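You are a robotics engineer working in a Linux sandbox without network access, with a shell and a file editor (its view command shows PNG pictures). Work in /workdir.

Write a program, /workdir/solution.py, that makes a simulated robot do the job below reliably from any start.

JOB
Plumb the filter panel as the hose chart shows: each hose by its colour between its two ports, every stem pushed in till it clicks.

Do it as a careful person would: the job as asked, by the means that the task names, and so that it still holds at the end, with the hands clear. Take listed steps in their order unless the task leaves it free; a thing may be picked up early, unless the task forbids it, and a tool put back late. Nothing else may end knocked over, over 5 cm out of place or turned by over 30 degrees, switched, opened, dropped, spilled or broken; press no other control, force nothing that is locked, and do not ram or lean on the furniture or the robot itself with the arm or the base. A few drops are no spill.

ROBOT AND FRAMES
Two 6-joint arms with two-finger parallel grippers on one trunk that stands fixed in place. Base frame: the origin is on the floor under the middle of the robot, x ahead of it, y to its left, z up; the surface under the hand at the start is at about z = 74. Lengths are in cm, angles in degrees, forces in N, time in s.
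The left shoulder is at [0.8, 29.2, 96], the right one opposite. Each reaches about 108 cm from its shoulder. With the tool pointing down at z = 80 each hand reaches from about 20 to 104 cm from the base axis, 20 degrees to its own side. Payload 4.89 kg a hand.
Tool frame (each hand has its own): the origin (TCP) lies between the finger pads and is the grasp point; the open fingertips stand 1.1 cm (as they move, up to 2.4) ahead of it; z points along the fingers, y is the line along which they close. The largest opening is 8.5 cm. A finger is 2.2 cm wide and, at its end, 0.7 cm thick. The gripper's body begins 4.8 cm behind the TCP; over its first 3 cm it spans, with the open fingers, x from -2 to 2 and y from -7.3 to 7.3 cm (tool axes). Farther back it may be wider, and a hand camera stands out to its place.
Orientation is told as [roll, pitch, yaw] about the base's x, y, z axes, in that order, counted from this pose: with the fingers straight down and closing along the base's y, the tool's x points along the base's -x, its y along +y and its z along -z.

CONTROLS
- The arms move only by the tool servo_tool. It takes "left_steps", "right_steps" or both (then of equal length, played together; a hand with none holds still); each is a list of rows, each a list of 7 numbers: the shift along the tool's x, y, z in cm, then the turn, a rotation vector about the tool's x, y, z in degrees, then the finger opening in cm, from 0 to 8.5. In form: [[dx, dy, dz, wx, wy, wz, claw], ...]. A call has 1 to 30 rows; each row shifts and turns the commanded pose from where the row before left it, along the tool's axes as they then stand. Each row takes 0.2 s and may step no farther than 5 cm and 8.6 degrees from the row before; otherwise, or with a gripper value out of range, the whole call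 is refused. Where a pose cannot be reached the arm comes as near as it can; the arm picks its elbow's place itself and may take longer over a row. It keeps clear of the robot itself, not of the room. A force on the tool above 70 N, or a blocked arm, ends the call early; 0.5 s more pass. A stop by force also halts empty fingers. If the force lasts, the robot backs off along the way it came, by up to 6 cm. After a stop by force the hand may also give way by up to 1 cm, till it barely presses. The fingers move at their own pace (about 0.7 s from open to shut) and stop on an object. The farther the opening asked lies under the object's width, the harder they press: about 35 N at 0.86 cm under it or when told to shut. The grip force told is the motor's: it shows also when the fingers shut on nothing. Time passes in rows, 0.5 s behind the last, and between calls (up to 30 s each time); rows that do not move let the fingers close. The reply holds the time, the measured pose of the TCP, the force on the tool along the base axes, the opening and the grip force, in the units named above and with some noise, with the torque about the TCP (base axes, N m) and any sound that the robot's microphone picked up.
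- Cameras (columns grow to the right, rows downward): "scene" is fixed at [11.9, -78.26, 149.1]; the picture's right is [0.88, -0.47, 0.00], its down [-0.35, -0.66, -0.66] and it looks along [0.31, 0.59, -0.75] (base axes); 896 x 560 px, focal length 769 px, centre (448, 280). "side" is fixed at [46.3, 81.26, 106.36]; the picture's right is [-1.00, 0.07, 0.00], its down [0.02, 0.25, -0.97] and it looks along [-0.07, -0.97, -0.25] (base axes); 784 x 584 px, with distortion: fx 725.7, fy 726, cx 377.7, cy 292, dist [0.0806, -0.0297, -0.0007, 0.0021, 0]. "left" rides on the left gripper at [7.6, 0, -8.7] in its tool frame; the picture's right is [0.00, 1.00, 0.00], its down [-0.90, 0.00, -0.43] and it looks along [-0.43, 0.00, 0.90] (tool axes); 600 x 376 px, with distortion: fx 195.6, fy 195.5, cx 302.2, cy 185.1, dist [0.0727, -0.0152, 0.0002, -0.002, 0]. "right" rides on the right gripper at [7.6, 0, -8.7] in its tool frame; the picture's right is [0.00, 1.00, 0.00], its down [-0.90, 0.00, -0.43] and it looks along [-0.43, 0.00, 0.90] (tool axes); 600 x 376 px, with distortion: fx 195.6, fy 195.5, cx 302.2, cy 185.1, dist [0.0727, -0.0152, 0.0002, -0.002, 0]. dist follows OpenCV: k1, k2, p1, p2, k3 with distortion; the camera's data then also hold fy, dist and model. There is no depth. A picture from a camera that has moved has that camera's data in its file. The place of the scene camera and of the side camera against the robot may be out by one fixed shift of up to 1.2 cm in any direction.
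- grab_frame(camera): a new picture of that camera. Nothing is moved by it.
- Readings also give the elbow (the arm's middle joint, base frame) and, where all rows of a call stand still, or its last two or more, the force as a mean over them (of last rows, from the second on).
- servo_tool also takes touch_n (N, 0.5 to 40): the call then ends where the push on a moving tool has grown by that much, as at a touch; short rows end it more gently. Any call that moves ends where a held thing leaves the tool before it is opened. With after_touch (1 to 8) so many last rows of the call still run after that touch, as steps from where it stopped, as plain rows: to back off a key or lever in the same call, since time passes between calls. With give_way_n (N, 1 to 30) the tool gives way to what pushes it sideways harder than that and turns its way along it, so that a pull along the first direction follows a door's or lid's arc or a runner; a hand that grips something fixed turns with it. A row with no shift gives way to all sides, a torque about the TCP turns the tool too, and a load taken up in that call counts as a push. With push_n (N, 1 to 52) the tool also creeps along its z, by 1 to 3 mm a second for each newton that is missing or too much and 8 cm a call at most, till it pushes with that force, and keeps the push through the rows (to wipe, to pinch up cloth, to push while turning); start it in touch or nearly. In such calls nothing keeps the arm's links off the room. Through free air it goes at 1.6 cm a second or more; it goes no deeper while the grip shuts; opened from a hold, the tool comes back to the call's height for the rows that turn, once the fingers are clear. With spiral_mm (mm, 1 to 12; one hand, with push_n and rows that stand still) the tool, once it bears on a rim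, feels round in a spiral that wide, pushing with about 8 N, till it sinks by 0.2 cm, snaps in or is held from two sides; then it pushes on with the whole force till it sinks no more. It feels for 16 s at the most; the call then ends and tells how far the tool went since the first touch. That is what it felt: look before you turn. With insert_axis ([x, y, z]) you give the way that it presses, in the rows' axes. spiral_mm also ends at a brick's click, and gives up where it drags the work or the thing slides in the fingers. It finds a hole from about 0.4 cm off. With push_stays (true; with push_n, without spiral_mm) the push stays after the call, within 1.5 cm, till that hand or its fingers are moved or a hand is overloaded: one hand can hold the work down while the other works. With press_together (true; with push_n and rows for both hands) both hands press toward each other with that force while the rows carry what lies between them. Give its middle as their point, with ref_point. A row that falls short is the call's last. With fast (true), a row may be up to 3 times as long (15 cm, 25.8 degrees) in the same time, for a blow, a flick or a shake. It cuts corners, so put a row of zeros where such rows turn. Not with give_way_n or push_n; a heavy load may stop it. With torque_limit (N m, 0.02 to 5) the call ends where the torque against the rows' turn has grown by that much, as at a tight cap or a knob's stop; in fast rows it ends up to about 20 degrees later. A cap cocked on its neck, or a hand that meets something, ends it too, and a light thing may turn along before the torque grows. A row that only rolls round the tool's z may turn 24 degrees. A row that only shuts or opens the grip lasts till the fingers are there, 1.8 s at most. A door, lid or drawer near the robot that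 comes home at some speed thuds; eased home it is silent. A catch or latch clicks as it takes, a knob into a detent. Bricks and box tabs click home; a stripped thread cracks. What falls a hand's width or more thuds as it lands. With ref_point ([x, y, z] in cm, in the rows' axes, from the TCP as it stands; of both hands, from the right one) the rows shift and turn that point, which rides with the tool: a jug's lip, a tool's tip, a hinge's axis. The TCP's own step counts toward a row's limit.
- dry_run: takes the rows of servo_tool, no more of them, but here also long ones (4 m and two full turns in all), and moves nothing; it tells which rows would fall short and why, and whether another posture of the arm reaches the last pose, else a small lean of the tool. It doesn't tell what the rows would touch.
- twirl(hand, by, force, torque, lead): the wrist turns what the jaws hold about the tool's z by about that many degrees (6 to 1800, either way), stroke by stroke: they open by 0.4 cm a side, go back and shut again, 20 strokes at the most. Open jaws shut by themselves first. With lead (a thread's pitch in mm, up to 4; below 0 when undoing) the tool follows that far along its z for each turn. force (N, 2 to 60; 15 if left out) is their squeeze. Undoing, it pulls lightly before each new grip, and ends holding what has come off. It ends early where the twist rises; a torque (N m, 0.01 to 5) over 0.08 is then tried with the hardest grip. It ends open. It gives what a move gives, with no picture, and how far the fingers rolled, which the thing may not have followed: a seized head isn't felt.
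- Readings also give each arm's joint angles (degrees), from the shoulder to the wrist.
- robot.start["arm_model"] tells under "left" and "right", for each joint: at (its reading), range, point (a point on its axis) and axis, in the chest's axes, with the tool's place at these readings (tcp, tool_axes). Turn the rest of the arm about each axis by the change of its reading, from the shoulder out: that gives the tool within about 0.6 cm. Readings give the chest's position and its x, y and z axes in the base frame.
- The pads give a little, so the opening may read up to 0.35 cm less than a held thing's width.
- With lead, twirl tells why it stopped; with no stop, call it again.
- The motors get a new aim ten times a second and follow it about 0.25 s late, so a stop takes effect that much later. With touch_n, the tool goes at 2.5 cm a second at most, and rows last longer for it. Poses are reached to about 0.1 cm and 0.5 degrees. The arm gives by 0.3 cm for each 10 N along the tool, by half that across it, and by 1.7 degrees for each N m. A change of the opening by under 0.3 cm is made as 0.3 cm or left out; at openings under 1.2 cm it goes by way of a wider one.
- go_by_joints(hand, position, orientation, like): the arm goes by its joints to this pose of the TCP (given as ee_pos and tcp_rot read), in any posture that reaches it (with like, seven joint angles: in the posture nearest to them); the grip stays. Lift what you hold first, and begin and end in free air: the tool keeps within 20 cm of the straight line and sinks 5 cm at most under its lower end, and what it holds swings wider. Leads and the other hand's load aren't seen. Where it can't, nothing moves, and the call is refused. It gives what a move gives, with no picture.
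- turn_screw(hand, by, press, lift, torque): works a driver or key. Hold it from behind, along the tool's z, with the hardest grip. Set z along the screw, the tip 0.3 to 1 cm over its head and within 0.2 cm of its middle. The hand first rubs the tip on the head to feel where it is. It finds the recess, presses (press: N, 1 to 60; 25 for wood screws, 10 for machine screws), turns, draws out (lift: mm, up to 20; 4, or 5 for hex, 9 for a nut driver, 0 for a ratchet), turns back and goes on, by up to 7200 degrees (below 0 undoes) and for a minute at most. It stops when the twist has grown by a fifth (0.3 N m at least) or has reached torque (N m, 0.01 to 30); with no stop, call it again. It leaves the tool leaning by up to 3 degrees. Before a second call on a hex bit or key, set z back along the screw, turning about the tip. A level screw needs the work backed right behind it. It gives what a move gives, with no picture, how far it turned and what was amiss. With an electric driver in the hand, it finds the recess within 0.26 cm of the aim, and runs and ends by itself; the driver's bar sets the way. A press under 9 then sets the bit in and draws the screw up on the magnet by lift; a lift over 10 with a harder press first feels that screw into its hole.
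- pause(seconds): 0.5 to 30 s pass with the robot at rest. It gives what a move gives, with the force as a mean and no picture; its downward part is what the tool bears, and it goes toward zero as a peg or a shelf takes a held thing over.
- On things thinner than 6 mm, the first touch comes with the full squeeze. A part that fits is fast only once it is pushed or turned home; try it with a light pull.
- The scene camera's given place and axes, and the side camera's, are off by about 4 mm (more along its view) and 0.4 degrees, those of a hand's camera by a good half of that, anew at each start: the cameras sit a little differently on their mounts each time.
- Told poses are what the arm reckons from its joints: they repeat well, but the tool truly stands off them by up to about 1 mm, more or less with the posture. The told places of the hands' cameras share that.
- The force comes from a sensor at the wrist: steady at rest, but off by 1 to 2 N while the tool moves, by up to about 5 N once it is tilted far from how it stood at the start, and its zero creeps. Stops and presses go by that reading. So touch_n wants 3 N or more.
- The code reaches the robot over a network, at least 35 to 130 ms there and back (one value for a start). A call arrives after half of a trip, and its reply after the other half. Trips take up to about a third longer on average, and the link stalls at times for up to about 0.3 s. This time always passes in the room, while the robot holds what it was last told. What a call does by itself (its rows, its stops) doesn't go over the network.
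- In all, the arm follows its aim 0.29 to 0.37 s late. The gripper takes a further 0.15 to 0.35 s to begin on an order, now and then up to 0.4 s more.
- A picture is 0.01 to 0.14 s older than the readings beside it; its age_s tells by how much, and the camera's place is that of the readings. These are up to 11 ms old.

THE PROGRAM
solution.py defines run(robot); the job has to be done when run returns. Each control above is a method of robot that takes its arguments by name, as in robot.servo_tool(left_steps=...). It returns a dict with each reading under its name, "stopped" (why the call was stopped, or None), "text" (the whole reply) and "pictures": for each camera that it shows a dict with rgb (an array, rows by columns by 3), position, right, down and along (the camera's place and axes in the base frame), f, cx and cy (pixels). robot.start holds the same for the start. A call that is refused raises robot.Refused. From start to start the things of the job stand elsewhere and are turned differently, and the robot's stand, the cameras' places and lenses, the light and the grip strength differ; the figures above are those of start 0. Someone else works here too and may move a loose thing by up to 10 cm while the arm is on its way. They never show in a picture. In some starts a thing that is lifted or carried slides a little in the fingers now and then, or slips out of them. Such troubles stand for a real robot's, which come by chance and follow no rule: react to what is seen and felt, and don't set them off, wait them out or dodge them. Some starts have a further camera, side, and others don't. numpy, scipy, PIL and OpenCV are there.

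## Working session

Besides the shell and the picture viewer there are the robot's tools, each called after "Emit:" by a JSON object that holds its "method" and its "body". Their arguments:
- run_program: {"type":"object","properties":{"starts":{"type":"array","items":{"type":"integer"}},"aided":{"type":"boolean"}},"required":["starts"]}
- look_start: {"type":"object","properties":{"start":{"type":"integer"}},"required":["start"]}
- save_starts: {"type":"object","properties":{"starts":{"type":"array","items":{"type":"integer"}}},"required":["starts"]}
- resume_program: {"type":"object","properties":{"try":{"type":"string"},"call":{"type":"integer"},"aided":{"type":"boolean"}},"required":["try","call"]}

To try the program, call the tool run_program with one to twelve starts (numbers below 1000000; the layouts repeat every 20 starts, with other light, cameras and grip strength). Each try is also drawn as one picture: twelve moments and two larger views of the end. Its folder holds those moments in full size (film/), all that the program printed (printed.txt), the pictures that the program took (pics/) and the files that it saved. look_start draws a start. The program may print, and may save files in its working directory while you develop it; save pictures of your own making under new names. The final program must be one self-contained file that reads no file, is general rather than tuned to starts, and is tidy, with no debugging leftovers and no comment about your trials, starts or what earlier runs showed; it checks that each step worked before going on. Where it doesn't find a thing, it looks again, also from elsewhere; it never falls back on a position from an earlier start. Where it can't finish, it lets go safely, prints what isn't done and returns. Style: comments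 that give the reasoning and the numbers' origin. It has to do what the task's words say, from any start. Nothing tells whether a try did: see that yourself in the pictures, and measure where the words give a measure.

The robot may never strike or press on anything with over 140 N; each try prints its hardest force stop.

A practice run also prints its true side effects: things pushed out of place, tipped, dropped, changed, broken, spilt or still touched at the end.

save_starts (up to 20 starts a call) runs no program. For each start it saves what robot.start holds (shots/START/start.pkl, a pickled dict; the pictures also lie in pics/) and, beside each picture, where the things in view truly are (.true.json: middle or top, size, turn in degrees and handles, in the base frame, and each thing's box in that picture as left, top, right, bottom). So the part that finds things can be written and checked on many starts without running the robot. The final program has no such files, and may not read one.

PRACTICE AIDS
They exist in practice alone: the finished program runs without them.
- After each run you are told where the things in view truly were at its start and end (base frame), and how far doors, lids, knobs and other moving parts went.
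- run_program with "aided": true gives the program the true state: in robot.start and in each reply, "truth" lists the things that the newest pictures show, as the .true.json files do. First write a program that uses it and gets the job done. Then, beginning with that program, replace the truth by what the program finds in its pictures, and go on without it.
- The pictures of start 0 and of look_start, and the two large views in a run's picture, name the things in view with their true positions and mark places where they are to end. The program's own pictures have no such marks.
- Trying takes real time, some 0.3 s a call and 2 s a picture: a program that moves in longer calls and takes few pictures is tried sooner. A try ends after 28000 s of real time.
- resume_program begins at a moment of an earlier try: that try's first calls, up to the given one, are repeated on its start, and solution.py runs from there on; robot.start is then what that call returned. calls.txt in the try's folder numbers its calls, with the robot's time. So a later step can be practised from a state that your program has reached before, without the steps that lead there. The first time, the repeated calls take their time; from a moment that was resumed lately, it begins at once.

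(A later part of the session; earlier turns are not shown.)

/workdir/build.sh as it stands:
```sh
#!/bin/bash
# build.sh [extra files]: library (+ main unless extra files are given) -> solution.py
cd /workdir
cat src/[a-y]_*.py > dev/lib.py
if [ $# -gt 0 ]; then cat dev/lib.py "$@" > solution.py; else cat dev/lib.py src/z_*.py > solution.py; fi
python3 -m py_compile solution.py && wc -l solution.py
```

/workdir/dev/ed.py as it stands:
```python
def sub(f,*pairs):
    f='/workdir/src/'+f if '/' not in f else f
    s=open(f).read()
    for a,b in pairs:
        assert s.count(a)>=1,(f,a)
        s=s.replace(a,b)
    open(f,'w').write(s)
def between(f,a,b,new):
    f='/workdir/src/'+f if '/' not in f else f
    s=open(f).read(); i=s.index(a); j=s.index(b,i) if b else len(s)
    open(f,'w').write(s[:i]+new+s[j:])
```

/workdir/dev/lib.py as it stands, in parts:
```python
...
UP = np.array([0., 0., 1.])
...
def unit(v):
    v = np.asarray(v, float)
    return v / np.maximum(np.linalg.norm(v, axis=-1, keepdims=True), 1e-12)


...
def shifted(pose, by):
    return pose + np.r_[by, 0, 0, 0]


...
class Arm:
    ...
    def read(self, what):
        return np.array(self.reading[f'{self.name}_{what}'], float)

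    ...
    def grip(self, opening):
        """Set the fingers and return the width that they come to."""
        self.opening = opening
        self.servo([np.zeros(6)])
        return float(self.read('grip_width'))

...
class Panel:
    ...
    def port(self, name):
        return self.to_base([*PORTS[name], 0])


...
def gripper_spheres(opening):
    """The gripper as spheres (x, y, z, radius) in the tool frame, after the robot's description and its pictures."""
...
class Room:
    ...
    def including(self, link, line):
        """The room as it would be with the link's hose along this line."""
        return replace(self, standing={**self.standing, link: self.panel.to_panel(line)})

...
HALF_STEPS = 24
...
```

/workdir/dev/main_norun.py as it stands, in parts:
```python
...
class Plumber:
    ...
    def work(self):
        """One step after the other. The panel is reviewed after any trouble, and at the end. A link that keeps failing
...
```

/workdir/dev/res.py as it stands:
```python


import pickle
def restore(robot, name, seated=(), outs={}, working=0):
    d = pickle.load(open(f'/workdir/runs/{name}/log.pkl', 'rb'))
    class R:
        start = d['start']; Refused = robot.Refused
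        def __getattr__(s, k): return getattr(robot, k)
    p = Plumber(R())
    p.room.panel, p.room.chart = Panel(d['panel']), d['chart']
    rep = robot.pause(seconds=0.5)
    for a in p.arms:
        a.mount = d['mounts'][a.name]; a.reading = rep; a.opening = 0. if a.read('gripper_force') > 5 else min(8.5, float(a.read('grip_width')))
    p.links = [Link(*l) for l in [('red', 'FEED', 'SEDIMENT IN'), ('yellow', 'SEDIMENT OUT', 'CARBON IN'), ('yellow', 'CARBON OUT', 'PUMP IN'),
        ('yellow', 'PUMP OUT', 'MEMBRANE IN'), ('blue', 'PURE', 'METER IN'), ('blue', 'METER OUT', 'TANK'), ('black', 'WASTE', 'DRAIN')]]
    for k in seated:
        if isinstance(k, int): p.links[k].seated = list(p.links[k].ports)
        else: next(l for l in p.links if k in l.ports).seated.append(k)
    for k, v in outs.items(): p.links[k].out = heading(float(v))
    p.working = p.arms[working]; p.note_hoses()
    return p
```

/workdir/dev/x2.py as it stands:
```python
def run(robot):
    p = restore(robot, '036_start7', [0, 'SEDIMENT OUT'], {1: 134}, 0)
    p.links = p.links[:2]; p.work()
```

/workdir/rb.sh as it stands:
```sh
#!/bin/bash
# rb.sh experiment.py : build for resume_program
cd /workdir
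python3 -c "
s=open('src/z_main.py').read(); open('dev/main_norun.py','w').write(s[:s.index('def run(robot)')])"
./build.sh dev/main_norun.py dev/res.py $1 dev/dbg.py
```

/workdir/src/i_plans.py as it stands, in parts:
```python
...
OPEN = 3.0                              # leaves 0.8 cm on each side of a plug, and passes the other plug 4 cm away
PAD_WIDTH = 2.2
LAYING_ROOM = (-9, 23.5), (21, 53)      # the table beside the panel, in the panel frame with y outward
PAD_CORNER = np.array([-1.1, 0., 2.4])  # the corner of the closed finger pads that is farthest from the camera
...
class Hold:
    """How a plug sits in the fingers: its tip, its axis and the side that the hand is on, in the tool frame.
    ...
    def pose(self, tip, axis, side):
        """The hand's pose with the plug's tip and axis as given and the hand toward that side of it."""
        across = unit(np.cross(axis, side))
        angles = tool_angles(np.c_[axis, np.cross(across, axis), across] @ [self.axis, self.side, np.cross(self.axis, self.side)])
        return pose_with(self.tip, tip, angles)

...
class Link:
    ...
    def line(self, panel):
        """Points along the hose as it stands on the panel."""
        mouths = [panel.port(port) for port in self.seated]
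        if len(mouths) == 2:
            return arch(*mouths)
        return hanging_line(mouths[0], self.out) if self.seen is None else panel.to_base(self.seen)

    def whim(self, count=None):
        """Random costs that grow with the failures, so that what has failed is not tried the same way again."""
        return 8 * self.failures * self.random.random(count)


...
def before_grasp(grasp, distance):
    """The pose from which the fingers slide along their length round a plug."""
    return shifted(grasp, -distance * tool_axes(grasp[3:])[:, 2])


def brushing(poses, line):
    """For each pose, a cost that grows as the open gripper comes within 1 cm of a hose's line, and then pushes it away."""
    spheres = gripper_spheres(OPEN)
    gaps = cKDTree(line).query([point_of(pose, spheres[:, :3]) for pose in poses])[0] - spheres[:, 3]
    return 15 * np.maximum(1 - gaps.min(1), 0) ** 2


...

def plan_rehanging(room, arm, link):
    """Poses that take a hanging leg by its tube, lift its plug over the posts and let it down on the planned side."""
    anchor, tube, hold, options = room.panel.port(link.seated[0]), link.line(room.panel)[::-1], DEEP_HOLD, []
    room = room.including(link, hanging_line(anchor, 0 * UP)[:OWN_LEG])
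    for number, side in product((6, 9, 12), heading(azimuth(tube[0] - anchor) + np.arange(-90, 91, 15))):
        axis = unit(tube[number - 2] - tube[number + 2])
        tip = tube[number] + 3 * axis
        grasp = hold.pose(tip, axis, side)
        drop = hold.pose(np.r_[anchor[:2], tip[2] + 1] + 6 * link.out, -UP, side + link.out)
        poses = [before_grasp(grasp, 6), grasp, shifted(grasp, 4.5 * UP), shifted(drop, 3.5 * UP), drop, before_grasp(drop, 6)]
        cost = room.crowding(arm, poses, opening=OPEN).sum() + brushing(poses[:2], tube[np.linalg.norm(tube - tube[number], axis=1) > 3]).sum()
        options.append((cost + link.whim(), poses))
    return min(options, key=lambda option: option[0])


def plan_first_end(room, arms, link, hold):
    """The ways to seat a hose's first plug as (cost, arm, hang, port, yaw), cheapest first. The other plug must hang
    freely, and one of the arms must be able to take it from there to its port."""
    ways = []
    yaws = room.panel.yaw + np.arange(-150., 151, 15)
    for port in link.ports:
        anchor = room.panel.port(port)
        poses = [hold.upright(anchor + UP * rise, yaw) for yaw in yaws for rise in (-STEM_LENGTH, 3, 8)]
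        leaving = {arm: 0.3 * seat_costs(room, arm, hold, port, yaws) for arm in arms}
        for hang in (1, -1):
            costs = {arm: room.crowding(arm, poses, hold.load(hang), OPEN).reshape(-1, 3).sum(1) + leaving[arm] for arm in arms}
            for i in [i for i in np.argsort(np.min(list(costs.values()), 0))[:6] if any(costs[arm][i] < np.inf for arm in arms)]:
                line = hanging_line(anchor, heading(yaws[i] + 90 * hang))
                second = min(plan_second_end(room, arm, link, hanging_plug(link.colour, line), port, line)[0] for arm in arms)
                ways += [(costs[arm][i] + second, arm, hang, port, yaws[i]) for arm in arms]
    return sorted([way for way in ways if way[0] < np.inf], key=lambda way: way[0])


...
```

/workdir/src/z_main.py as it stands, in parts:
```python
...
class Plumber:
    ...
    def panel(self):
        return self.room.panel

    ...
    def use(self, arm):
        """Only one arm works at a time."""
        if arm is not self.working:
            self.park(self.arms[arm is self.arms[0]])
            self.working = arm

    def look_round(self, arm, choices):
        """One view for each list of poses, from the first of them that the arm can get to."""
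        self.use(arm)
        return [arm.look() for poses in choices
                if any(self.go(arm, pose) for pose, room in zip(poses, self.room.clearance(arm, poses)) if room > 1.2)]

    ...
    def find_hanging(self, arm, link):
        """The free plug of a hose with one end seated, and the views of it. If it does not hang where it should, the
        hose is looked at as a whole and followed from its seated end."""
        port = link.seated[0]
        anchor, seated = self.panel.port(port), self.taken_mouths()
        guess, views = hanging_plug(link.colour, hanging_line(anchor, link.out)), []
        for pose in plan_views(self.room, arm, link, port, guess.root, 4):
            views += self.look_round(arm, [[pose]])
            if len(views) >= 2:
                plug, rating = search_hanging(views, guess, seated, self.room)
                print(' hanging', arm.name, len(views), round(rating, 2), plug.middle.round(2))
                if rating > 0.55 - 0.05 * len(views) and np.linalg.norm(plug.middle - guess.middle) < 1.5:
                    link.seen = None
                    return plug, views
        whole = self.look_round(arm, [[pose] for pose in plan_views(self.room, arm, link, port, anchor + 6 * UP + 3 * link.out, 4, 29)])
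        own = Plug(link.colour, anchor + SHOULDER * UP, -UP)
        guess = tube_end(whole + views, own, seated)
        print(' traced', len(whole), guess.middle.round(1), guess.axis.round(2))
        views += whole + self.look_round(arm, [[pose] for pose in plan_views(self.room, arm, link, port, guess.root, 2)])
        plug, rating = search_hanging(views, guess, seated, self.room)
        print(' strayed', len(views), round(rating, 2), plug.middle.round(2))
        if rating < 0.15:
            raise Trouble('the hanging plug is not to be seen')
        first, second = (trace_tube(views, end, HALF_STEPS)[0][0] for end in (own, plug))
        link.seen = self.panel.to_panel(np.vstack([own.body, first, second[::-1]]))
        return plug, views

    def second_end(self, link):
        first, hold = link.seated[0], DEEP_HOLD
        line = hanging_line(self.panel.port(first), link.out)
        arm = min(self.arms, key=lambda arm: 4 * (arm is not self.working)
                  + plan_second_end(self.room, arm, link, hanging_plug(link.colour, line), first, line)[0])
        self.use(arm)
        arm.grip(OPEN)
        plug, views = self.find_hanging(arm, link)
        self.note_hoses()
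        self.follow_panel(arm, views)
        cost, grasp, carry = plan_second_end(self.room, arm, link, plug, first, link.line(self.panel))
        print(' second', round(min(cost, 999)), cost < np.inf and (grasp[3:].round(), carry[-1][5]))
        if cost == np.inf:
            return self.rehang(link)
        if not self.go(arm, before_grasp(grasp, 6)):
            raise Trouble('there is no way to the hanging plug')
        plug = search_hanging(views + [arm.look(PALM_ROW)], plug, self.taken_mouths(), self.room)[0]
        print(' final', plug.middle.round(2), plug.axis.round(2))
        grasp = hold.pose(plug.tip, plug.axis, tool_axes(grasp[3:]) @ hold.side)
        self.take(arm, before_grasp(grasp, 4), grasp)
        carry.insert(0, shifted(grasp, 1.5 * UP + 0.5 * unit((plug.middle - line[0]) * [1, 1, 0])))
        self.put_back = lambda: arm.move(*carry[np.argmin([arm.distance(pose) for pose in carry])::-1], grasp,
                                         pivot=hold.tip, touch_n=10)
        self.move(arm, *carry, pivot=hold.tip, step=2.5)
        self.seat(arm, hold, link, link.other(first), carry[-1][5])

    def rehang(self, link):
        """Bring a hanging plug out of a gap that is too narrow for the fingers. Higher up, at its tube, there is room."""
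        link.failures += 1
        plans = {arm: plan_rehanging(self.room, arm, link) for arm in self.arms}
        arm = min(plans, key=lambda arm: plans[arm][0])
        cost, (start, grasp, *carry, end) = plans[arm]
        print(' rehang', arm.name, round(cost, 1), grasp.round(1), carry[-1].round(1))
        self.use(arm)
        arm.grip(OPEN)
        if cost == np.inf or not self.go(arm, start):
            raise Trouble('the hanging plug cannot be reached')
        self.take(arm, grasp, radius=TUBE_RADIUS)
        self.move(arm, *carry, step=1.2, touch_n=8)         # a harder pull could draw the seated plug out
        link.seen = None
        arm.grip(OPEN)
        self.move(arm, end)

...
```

```bash
cd /workdir && grep -v "lean\|review" runs/045_start7/lines.txt | cut -c1-170
```

```text
[1]  ## yellow hose SEDIMENT OUT - CARBON IN True 190
[8]    cands [(0.29, 0.19, [0.5, -0.0, 0.3]), (0.04, 0.52, [2.5, 0.7, -0.2]), (-0.14, 0.43, [-0.2, -2.2, 3.1]), (-0.2, 0.38, [2.0, -3.6, 2.9])]
[8]  hanging left 2 0.29 [62.21 25.28 80.12]
[12]    cands [(0.25, 0.12, [0.5, -0.1, 0.3]), (-0.07, 0.37, [2.5, 0.7, -0.2])]
[12]  hanging left 3 0.25 [62.15 25.23 80.14]
[15]    cands [(0.2, 0.02, [0.4, -0.1, -0.0]), (0.3, 0.4, [2.5, 0.6, -0.2])]
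[15]  hanging left 4 0.3 [64.18 25.9  79.67]
[28]  traced 4 [64.1 26.2 79.7] [ 0.16  0.07 -0.98]
[34]    cands [(0.44, 0.41, [0.1, -0.2, -0.0]), (0.44, 0.41, [0.1, -0.2, -0.0])]
[34]  strayed 10 0.44 [64.26 25.96 79.61]
[34]    panel 17 0.47 [-0.09  0.09  0.   -0.44]
[34]  second 999 False
[34]  rehang left inf [  65.2   25.1   86.7  -23.4  -42.5 -167.9] [  60.    28.7   88.2    0.   -33.  -115.1]
[35] yellow hose SEDIMENT OUT - CARBON IN: the hanging plug cannot be reached
[37]  ## yellow hose SEDIMENT OUT - CARBON IN False 254
[40]    found 0.76 [69.26 11.11 81.21 -0.51]
[52]    panel 36 0.37 [ 0.12 -0.03  0.    0.17]
[52]  ## yellow hose SEDIMENT OUT - CARBON IN True 271
[61]    cands [(0.26, 0.17, [0.1, -0.1, 0.4]), (0.3, 0.48, [4.2, 1.0, 2.2]), (-0.09, 0.42, [4.4, -2.4, 0.6]), (-0.14, 0.4, [0.3, -2.0, 2.8])]
[61]  hanging right 2 0.3 [65.94 26.34 82.05]
[64]    cands [(0.21, 0.14, [-0.1, -0.0, 0.5]), (0.37, 0.5, [2.4, 0.4, -0.1]), (-0.1, 0.36, [1.9, -3.2, 2.7])]
[64]  hanging right 3 0.37 [64.14 25.79 79.8 ]
[67]    cands [(0.17, -0.0, [-0.1, -0.0, 0.3]), (0.34, 0.43, [2.3, 0.4, -0.1])]
[67]  hanging right 4 0.34 [64.12 25.75 79.78]
[79]  traced 4 [64.1 25.5 79.5] [ 0.17 -0.07 -0.98]
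[85]    cands [(0.5, 0.44, [0.1, 0.2, 0.1]), (0.5, 0.44, [0.1, 0.2, 0.1])]
[85]  strayed 10 0.5 [64.2  25.7  79.57]
[85]    panel 14 0.43 [0.03 0.05 0.   0.5 ]
[85]  second 999 False
[85]  rehang left inf [  65.    25.1   86.7  -22.3  -42.5 -165. ] [  60.    28.6   88.2    0.   -33.  -113.2]
[88] yellow hose SEDIMENT OUT - CARBON IN: the hanging plug cannot be reached
[90]  ## yellow hose SEDIMENT OUT - CARBON IN False 331
[93]    found 0.78 [69.31 11.29 81.21 -0.1 ]
[105]    panel 35 0.34 [-0.04 -0.04  0.   -0.5 ]
[105]  ## yellow hose SEDIMENT OUT - CARBON IN True 347
[114]    cands [(0.26, 0.25, [0.1, 0.5, 0.6]), (-0.0, 0.5, [0.9, -2.0, 2.6]), (0.29, 0.46, [5.8, 1.0, 2.1]), (-0.08, 0.44, [4.7, -2.4, 0.4])]
[114]  hanging right 2 0.29 [64.57 25.85 79.38]
[117]    cands [(0.25, 0.11, [0.2, 0.1, 0.3]), (0.39, 0.49, [2.4, 0.4, -0.1]), (-0.11, 0.32, [1.8, -3.2, 2.5]), (0.08, 0.31, [2.5, 1.8, -0.9])]
[117]  hanging right 3 0.39 [64.13 25.83 79.8 ]
[120]    cands [(0.17, -0.04, [-0.1, -0.2, 0.1]), (0.35, 0.42, [2.3, 0.4, -0.0])]
[120]  hanging right 4 0.35 [64.11 25.78 79.81]
[132]  traced 4 [64.1 25.7 79.5] [ 0.15 -0.03 -0.99]
[138]    cands [(0.52, 0.47, [0.1, 0.1, 0.0]), (0.52, 0.47, [0.1, 0.1, 0.0])]
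[138]  strayed 10 0.52 [64.19 25.81 79.51]
[138]    panel 14 0.42 [0.04 0.06 0.   0.47]
[138]  second 999 False
[138]  rehang left inf [  65.1   25.1   86.6  -23.3  -40.  -165.4] [  60.    28.7   88.1    0.   -33.  -113.4]
[141] yellow hose SEDIMENT OUT - CARBON IN: the hanging plug cannot be reached
[143]  ## yellow hose SEDIMENT OUT - CARBON IN False 405
[146]    found 0.78 [69.22 11.06 81.21 -0.47]
[158]    panel 36 0.45 [-0.03 -0.06  0.   -0.44]
[158]  ## yellow hose SEDIMENT OUT - CARBON IN True 420
[165]    cands [(0.28, 0.19, [0.4, 0.1, 0.4]), (0.3, 0.47, [4.1, 1.0, 2.3]), (-0.09, 0.42, [4.9, -2.4, 0.2]), (0.37, 0.41, [2.5, 0.5, -0.3])]
[165]  hanging left 2 0.37 [64.24 25.89 79.53]
[168]    cands [(0.26, 0.12, [0.3, 0.1, 0.4]), (0.17, 0.32, [1.4, 0.1, 3.6]), (0.23, 0.32, [1.8, 0.5, -0.3])]
[168]  hanging left 3 0.26 [62.07 25.5  80.29]
[172]    cands [(0.22, 0.09, [0.1, 0.0, 0.4]), (0.27, 0.36, [2.4, 0.5, -0.2])]
[172]  hanging left 4 0.27 [64.2  25.87 79.69]
[184]  traced 4 [63.8 25.9 79.7] [ 0.01  0.01 -1.  ]
[190]    cands [(0.42, 0.37, [0.3, -0.1, -0.0]), (0.42, 0.37, [0.3, -0.1, -0.0])]
[190]  strayed 10 0.42 [64.13 25.86 79.61]
[190]    panel 18 0.47 [-0.06  0.05  0.   -0.19]
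[190]  second 999 False
[190]  rehang left inf [  65.    24.9   86.8  -26.7  -37.  -166.5] [  60.1   28.7   88.3    0.   -33.  -114.7]
[191] yellow hose SEDIMENT OUT - CARBON IN: the hanging plug cannot be reached
[193]  ## None False 474
[196]    found 0.76 [69.28 11.17 81.21 -0.42]
[208]    panel 36 0.32 [ 0.06 -0.06  0.    0.16]
```

```bash
cd /workdir && python3 - <<'E'
import sys; sys.path.insert(0,'dev')
from ed import sub
s=open('src/i_plans.py').read()
a=s.index("def plan_rehanging("); b=s.index("def plan_first_end(")
s=s[:a]+'''def plan_rehanging(room, arm, link, plug):
    """Cost and poses to take a hose's free leg by its tube, lift its plug over the posts and let it down on the planned side."""
    anchor, tube = room.panel.port(link.seated[0]), link.line(room.panel)[::-1]
    lift = UP * np.clip(anchor[2] + 0.8 - plug.tip[2], 1, 5)
    way = (anchor + 6.5 * link.out - plug.middle) * [1, 1, 0]
    costs, plans = [], []
    for number, slant in product(range(3, 19, 3), (33, 60, 90, 120)):
        axis = unit(tube[number - 2] - tube[number + 2])
        sides = Rotation.from_rotvec(np.outer(np.arange(0, 360, 20), axis), degrees=True).apply(unit(np.cross(axis, UP + link.out)))
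        for side in sides:
            grasp = Hold(slant, 1.1).pose(tube[number] + 3 * axis, axis, side)
            carry = [shifted(grasp, by) for by in (lift, lift + way / 2, lift + way, UP + way)]
            plans.append([before_grasp(grasp, 5), grasp, *carry, before_grasp(carry[-1], 5)])
            costs.append(brushing(plans[-1][:2], tube[np.linalg.norm(tube - tube[number], axis=1) > 3], NARROW).sum() + number / 2)
    crowding = room.including(link, tube[-HALF_STEPS // 2:]).crowding(arm, np.vstack(plans), opening=NARROW)
    costs = costs + crowding.reshape(len(plans), -1).sum(1) + link.whim(len(plans))
    return costs.min(), plans[costs.argmin()]


'''+s[b:]
open('src/i_plans.py','w').write(s)
sub('src/i_plans.py',
("def brushing(poses, line):","def brushing(poses, line, opening=OPEN):"),
("    spheres = gripper_spheres(OPEN)\n    gaps = cKDTree(line)","    spheres = gripper_spheres(opening)\n    gaps = cKDTree(line)"),
("PAD_WIDTH = 2.2\n","NARROW = 2.0                            # leaves 0.7 cm on each side of a tube\nPAD_WIDTH = 2.2\n"))
sub('src/z_main.py',
("return self.rehang(link)","return self.rehang(link, plug)"),("def rehang(self, link):","def rehang(self, link, plug):"),
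("plan_rehanging(self.room, arm, link) for","plan_rehanging(self.room, arm, link, plug) for"),
("""        self.use(arm)
        arm.grip(OPEN)
        if cost == np.inf or""","""        self.use(arm)
        arm.grip(NARROW)
        if cost == np.inf or"""),
("""        link.seen = None
        arm.grip(OPEN)
""","""        link.seen = None
        arm.grip(NARROW)
"""))
E
./rb.sh dev/x2.py
```

```text
1836 solution.py
```

Emit:
{"method": "resume_program", "body": {"try": "036_start7", "call": 134, "aided": true}}

```text
start 7: the program ran to its end; ended at 626 s after 309 calls; force stops 0; side effects: none; picture: runs/046_start7/film.png
truly, at the start (base frame, cm): red hose middle [48.7, 50.1, 74.4]; red hose plug middle [51.0, 41.3, 74.7], turned 38.0 degrees; red hose plug middle [54.6, 43.1, 74.7], turned 175.0 degrees; yellow hose middle [55.8, 38.3, 74.4]; yellow hose plug middle [51.1, 30.3, 74.7], turned 7.0 degrees; yellow hose plug middle [55.0, 30.7, 74.7], turned -175.0 degrees; yellow hose middle [67.5, 50.0, 74.4]; yellow hose plug middle [65.7, 41.1, 74.7], turned 7.0 degrees; yellow hose plug middle [69.7, 41.2, 74.7], turned 176.0 degrees; yellow hose middle [77.4, 49.8, 74.4]; yellow hose plug middle [78.3, 40.7, 74.7], turned 24.0 degrees; yellow hose plug middle [82.1, 42.0, 74.7], turned -167.0 degrees; blue hose middle [54.7, -20.4, 74.4]; blue hose plug middle [52.5, -11.5, 74.7], turned 20.0 degrees; blue hose plug middle [56.5, -11.4, 74.7], turned 152.0 degrees; blue hose middle [62.2, -25.1, 74.4]
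truly, at the end (base frame, cm): red hose middle [69.6, 26.8, 90.3]; red hose plug middle [63.9, 29.3, 81.7], turned -104.0 degrees; red hose plug middle [75.0, 23.3, 81.7], turned -127.0 degrees; yellow hose middle [72.3, 21.1, 87.2]; yellow hose plug middle [75.0, 17.2, 81.7], turned -108.0 degrees; yellow hose plug middle [63.9, 23.3, 81.7], turned -137.0 degrees; yellow hose middle [67.5, 50.0, 74.4]; yellow hose plug middle [65.7, 41.1, 74.7], turned 7.0 degrees; yellow hose plug middle [69.7, 41.2, 74.7], turned 176.0 degrees; yellow hose middle [77.4, 49.8, 74.4]; yellow hose plug middle [78.3, 40.7, 74.7], turned 24.0 degrees; yellow hose plug middle [82.1, 42.0, 74.7], turned -167.0 degrees; blue hose middle [54.7, -20.4, 74.4]; blue hose plug middle [52.5, -11.5, 74.7], turned 20.0 degrees; blue hose plug middle [56.5, -11.4, 74.7], turned 152.0 degrees; blue hose middle [62.2, -25.1, 74.4]
real 352
```

```bash
cd /workdir && grep -v "lean\|review\|cands" runs/046_start7/lines.txt | cut -c1-170; cat > dev/x2.py <<'E'
def run(robot):
    p = restore(robot, '042_start27', [0,1,2,'MEMBRANE IN'], {3: -45}, 0)
    p.links = p.links[:4]; p.work()
E
./rb.sh dev/x2.py
```

```text
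[1]  ## yellow hose SEDIMENT OUT - CARBON IN True 190
[8]  hanging left 2 0.29 [62.08 25.32 80.18]
[12]  hanging left 3 0.25 [62.11 25.18 80.19]
[15]  hanging left 4 0.3 [64.19 25.91 79.62]
[28]  traced 4 [64.  26.  79.6] [ 0.13  0.04 -0.99]
[35]  strayed 10 0.44 [64.23 25.9  79.58]
[35]    panel 17 0.48 [-0.09  0.06  0.   -0.52]
[35]  second 999 False
[35]  rehang right 9.2 [ 65.1  22.4  93.2   9.1  -6.7 -42.6] [ 60.1  24.5  94.2   9.1  -6.7 -42.6]
[46]  ## yellow hose SEDIMENT OUT - CARBON IN True 275
[53]  hanging right 2 0.5 [65.1  20.5  78.83]
[56]  hanging right 3 0.45 [65.09 20.51 78.82]
[59]  hanging right 4 0.38 [65.06 20.46 78.86]
[71]  traced 4 [65.2 20.5 78.9] [ 0.4  -0.25 -0.88]
[77]  strayed 10 0.61 [65.13 20.53 78.82]
[77]    panel 19 0.42 [0.11 0.06 0.   0.68]
[77]  second 16 (array([-26., -19.,  87.]), np.float64(105.00000000000001))
[80]  final [65.09 20.53 78.81] [ 0.34 -0.29 -0.89]
[82] yellow hose SEDIMENT OUT - CARBON IN: the fingers met something on their way
[84]  ## yellow hose SEDIMENT OUT - CARBON IN False 337
[87]    found 0.73 [69.35 11.27 81.21  0.02]
[96]    panel 36 0.25 [-0.05 -0.04  0.   -0.09]
[96]  ## yellow hose SEDIMENT OUT - CARBON IN True 349
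[103]  hanging right 2 0.53 [64.98 20.59 78.84]
[106]  hanging right 3 0.5 [65.   20.51 78.81]
[109]  hanging right 4 0.5 [65.01 20.59 78.75]
[121]  traced 4 [64.8 20.3 79.2] [ 0.28 -0.44 -0.85]
[127]  strayed 10 0.65 [64.91 20.45 78.99]
[127]    panel 13 0.41 [0.08 0.04 0.   0.21]
[127]  second 32 (array([-27., -15.,  79.]), np.float64(105.00000000000001))
[130]  final [64.92 20.52 78.9 ] [ 0.3  -0.36 -0.88]
[132] yellow hose SEDIMENT OUT - CARBON IN: the fingers met something on their way
[134]  ## yellow hose SEDIMENT OUT - CARBON IN False 400
[137]    found 0.74 [69.36 11.29 81.21  0.02]
[146]    panel 36 0.36 [-0.07 -0.06 -0.   -0.27]
[146]  ## yellow hose SEDIMENT OUT - CARBON IN True 412
[153]  hanging right 2 0.53 [64.98 20.42 78.96]
[156]  hanging right 3 0.49 [64.99 20.47 78.86]
[159]  hanging right 4 0.49 [64.98 20.56 78.83]
[171]  traced 4 [64.8 20.4 79.5] [ 0.32 -0.41 -0.85]
[177]  strayed 10 0.61 [64.94 20.45 79.  ]
[177]    panel 14 0.41 [0.07 0.07 0.   0.28]
[177]  second 29 (array([-27., -16.,  81.]), np.float64(104.99999999999999))
[180]  final [64.94 20.51 78.89] [ 0.31 -0.34 -0.89]
[182] yellow hose SEDIMENT OUT - CARBON IN: the fingers met something on their way
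[184]  ## yellow hose SEDIMENT OUT - CARBON IN False 462
[187]    found 0.74 [69.34 11.23 81.21  0.03]
[196]    panel 36 0.34 [-0.09 -0.06  0.   -0.24]
[196]  ## yellow hose SEDIMENT OUT - CARBON IN True 474
[203]  hanging right 2 0.52 [64.99 20.48 78.95]
[206]  hanging right 3 0.48 [65.01 20.54 78.85]
[209]  hanging right 4 0.49 [64.99 20.57 78.85]
[221]  traced 4 [64.7 20.3 79.4] [ 0.27 -0.45 -0.85]
[227]  strayed 10 0.61 [64.93 20.42 79.  ]
[227]    panel 14 0.51 [0.09 0.05 0.   0.22]
[227]  second 27 (array([-27., -15.,  79.]), np.float64(105.00000000000001))
[230]  final [64.96 20.5  78.87] [ 0.32 -0.35 -0.88]
[232] yellow hose SEDIMENT OUT - CARBON IN: the fingers met something on their way
[234]  ## yellow hose SEDIMENT OUT - CARBON IN False 526
[237]    found 0.73 [69.35 11.26 81.21  0.1 ]
[246]    panel 36 0.38 [-0.07 -0.05  0.   -0.24]
[246]  ## yellow hose SEDIMENT OUT - CARBON IN True 538
[253]  hanging right 2 0.53 [64.95 20.41 78.98]
[256]  hanging right 3 0.49 [64.97 20.48 78.91]
[259]  hanging right 4 0.49 [64.98 20.52 78.88]
[271]  traced 4 [64.8 20.4 79.2] [ 0.31 -0.32 -0.9 ]
[277]  strayed 10 0.66 [64.95 20.5  78.91]
[277]    panel 14 0.49 [0.05 0.07 0.   0.23]
[277]  second 45 (array([-21., -13.,  94.]), np.float64(105.00000000000001))
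[280]  final [64.97 20.52 78.86] [ 0.33 -0.32 -0.89]
[286]    panel 3 0.24 [-0.04 -0.1   0.   -0.15]
[288]    rim [ 0.2 33. ] [-0. -1. -0.]
[289]     tap 0.0 0.0 0.01
[290]     tap -0.19 0.0 -0.18
[291]    feel [ 0.15 -0.26 -1.06] ): it sank and bears again, or i
[295]    push [ 0.03  0.04 -1.59] snap
[297]  ## None False 614
[300]    found 0.74 [69.33 11.3  81.21  0.05]
[309]    panel 34 0.38 [-0.03  0.06  0.   -0.05]
1836 solution.py
```

Emit:
{"method": "resume_program", "body": {"try": "042_start27", "call": 339, "aided": true}}

```text
start 27: the program ran to its end; ended at 944 s after 316 calls; force stops 0; side effects: none; picture: runs/047_start27/film.png
truly, at the start (base frame, cm): red hose middle [48.7, 50.1, 74.4]; red hose plug middle [51.0, 41.3, 74.7], turned 38.0 degrees; red hose plug middle [54.6, 43.1, 74.7], turned 175.0 degrees; yellow hose middle [55.8, 38.3, 74.4]; yellow hose plug middle [51.1, 30.3, 74.7], turned 7.0 degrees; yellow hose plug middle [55.0, 30.7, 74.7], turned -175.0 degrees; yellow hose middle [67.5, 50.0, 74.4]; yellow hose plug middle [65.7, 41.1, 74.7], turned 7.0 degrees; yellow hose plug middle [69.7, 41.2, 74.7], turned 176.0 degrees; yellow hose middle [77.4, 49.8, 74.4]; yellow hose plug middle [78.3, 40.7, 74.7], turned 24.0 degrees; yellow hose plug middle [82.1, 42.0, 74.7], turned -167.0 degrees; blue hose middle [54.7, -20.4, 74.4]; blue hose plug middle [52.5, -11.5, 74.7], turned 20.0 degrees; blue hose plug middle [56.5, -11.4, 74.7], turned 152.0 degrees; blue hose middle [62.2, -25.1, 74.4]
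truly, at the end (base frame, cm): red hose middle [69.4, 26.4, 90.2]; red hose plug middle [63.9, 29.3, 81.7], turned -61.0 degrees; red hose plug middle [75.0, 23.3, 81.7], turned -83.0 degrees; yellow hose middle [79.1, 1.3, 84.3]; yellow hose plug middle [75.0, 5.2, 81.8], turned -143.0 degrees; yellow hose plug middle [77.7, 7.0, 77.3], turned -154.0 degrees; yellow hose middle [70.3, 14.9, 89.3]; yellow hose plug middle [75.0, 11.3, 81.7], turned -25.0 degrees; yellow hose plug middle [63.9, 17.3, 81.7], turned -131.0 degrees; yellow hose middle [70.5, 21.0, 89.4]; yellow hose plug middle [75.0, 17.3, 81.7], turned -3.0 degrees; yellow hose plug middle [63.9, 23.3, 81.7], turned -131.0 degrees; blue hose middle [54.7, -20.4, 74.4]; blue hose plug middle [52.5, -11.5, 74.7], turned 20.0 degrees; blue hose plug middle [56.5, -11.4, 74.7], turned 152.0 degrees; blue hose middle [62.2, -25.1, 74.4]
real 338
```

```bash
cd /workdir && grep -v "lean\|review\|cands" runs/047_start27/lines.txt | cut -c1-170
```

```text
[1]  ## yellow hose PUMP OUT - MEMBRANE IN True 520
[8]  hanging right 2 0.3 [80.08  6.22 83.49]
[11]  hanging right 3 0.26 [77.34  3.28 79.88]
[14]  hanging right 4 0.22 [78.01  9.49 78.06]
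[26]  traced 4 [77.3 10.4 77.1] [-0.26  0.61 -0.75]
[32]  strayed 10 0.44 [77.49 10.42 77.15]
[32]    panel 28 0.47 [ 0.01  0.01  0.   -0.03]
[32]  second 999 False
[32]  rehang right 13.0 [ 81.7  -0.8  81.8   6.1  30.9 -70.1] [ 83.9 -10.6  82.8   6.1  30.9 -70.1]
[39] yellow hose PUMP OUT - MEMBRANE IN: the right arm did not get through: stopped in row 10 (right hand): the force on the tool changed by as much as was asked; the com
[41]  ## yellow hose PUMP OUT - MEMBRANE IN False 586
[44]    found 0.63 [69.44 11.38 81.23  0.4 ]
[53]    panel 25 0.23 [-0.01 -0.02  0.    0.08]
[53]  ## yellow hose PUMP OUT - MEMBRANE IN True 597
[60]  hanging right 2 0.25 [77.95  5.19 81.69]
[63]  hanging right 3 0.32 [82.68 -1.9  82.98]
[66]  hanging right 4 0.3 [82.6  -1.98 82.95]
[78]  traced 4 [76.1  8.7 78. ] [-0.43  0.62 -0.66]
[84]  strayed 10 0.07 [76.5   8.61 77.78]
[84] yellow hose PUMP OUT - MEMBRANE IN: the hanging plug is not to be seen
[86]  ## yellow hose PUMP OUT - MEMBRANE IN False 641
[89]    found 0.66 [69.53 11.23 81.23 -0.2 ]
[98]    panel 25 0.25 [-0.   -0.01  0.   -0.  ]
[98]  ## yellow hose PUMP OUT - MEMBRANE IN True 653
[105]  hanging right 2 0.28 [77.9   8.17 76.93]
[108]  hanging right 3 0.29 [82.76 -1.99 83.72]
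[111]  hanging right 4 0.3 [82.55 -1.93 83.12]
[123]  traced 4 [76.3  8.6 77.8] [-0.44  0.57 -0.69]
[129]  strayed 10 0.11 [76.51  8.68 77.67]
[129] yellow hose PUMP OUT - MEMBRANE IN: the hanging plug is not to be seen
[131]  ## yellow hose PUMP OUT - MEMBRANE IN False 698
[134]    found 0.67 [69.42 11.32 81.23  0.53]
[143]    panel 25 0.24 [ 0.09 -0.02  0.   -0.73]
[143]  ## yellow hose PUMP OUT - MEMBRANE IN True 710
[150]  hanging right 2 0.24 [77.96  5.15 81.77]
[153]  hanging right 3 0.32 [82.64 -1.9  83.01]
[156]  hanging right 4 0.31 [82.57 -1.96 84.04]
[168]  traced 4 [76.1  8.5 77.8] [-0.45  0.52 -0.72]
[174]  strayed 10 0.08 [76.51  8.62 77.67]
[174] yellow hose PUMP OUT - MEMBRANE IN: the hanging plug is not to be seen
[176]  ## yellow hose PUMP OUT - MEMBRANE IN False 754
[179]    found 0.65 [69.45 11.28 81.23  0.36]
[188]    panel 25 0.24 [ 0.   -0.01  0.   -0.02]
[188]  ## yellow hose PUMP OUT - MEMBRANE IN True 767
[195]  hanging right 2 0.23 [77.95  5.18 81.78]
[198]  hanging right 3 0.33 [82.69 -1.88 82.97]
[201]  hanging right 4 0.32 [82.6  -1.94 82.99]
[213]  traced 4 [76.5  8.4 77.6] [-0.31  0.51 -0.8 ]
[219]  strayed 10 0.47 [76.86  8.4  77.45]
[219]    panel 34 0.45 [-0.03  0.    0.    0.05]
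[219]  second 999 False
[219]  rehang right 18.1 [ 82.2  -0.8  82.2  25.1  53.2 -39.8] [ 85.   -8.5  83.2  25.1  53.2 -39.8]
[227] yellow hose PUMP OUT - MEMBRANE IN: the right arm did not get through: stopped in row 10 (right hand): the force on the tool changed by as much as was asked; the co
[229]  ## yellow hose PUMP OUT - MEMBRANE IN False 834
[232]    found 0.64 [69.49 11.26 81.23 -0.15]
[241]    panel 25 0.21 [ 0.02  0.01  0.   -0.01]
[250]    closer MEMBRANE IN 3 0.02535081174919185
[250]  ## yellow hose PUMP OUT - MEMBRANE IN True 855
[257]  hanging right 2 0.2 [77.48  3.26 79.65]
[260]  hanging right 3 0.2 [74.94  7.03 80.81]
[263]  hanging right 4 0.21 [78.09  5.41 79.52]
[275]  traced 4 [80.9  7.5 75.9] [ 0.38  0.38 -0.85]
[281]  strayed 10 0.51 [80.53  7.33 75.93]
[281]    panel 30 0.36 [-0.03  0.01  0.    0.02]
[281]  second 999 False
[281]  rehang left 24.7 [ 82.   -2.2  83.9  10.5  -4.5 -75.2] [ 81.1  -8.8  84.9  10.5  -4.5 -75.2]
[290] yellow hose PUMP OUT - MEMBRANE IN: the left arm did not get through: stopped in row 9 (left hand): the force on the tool changed by as much as was asked; the comma
[292]  ## None False 918
[295]    found 0.73 [69.38 11.26 81.23  0.2 ]
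[307]    panel 24 0.22 [-0.05 -0.09 -0.   -0.13]
[316]    closer MEMBRANE IN 3 -0.009361452476838394
```

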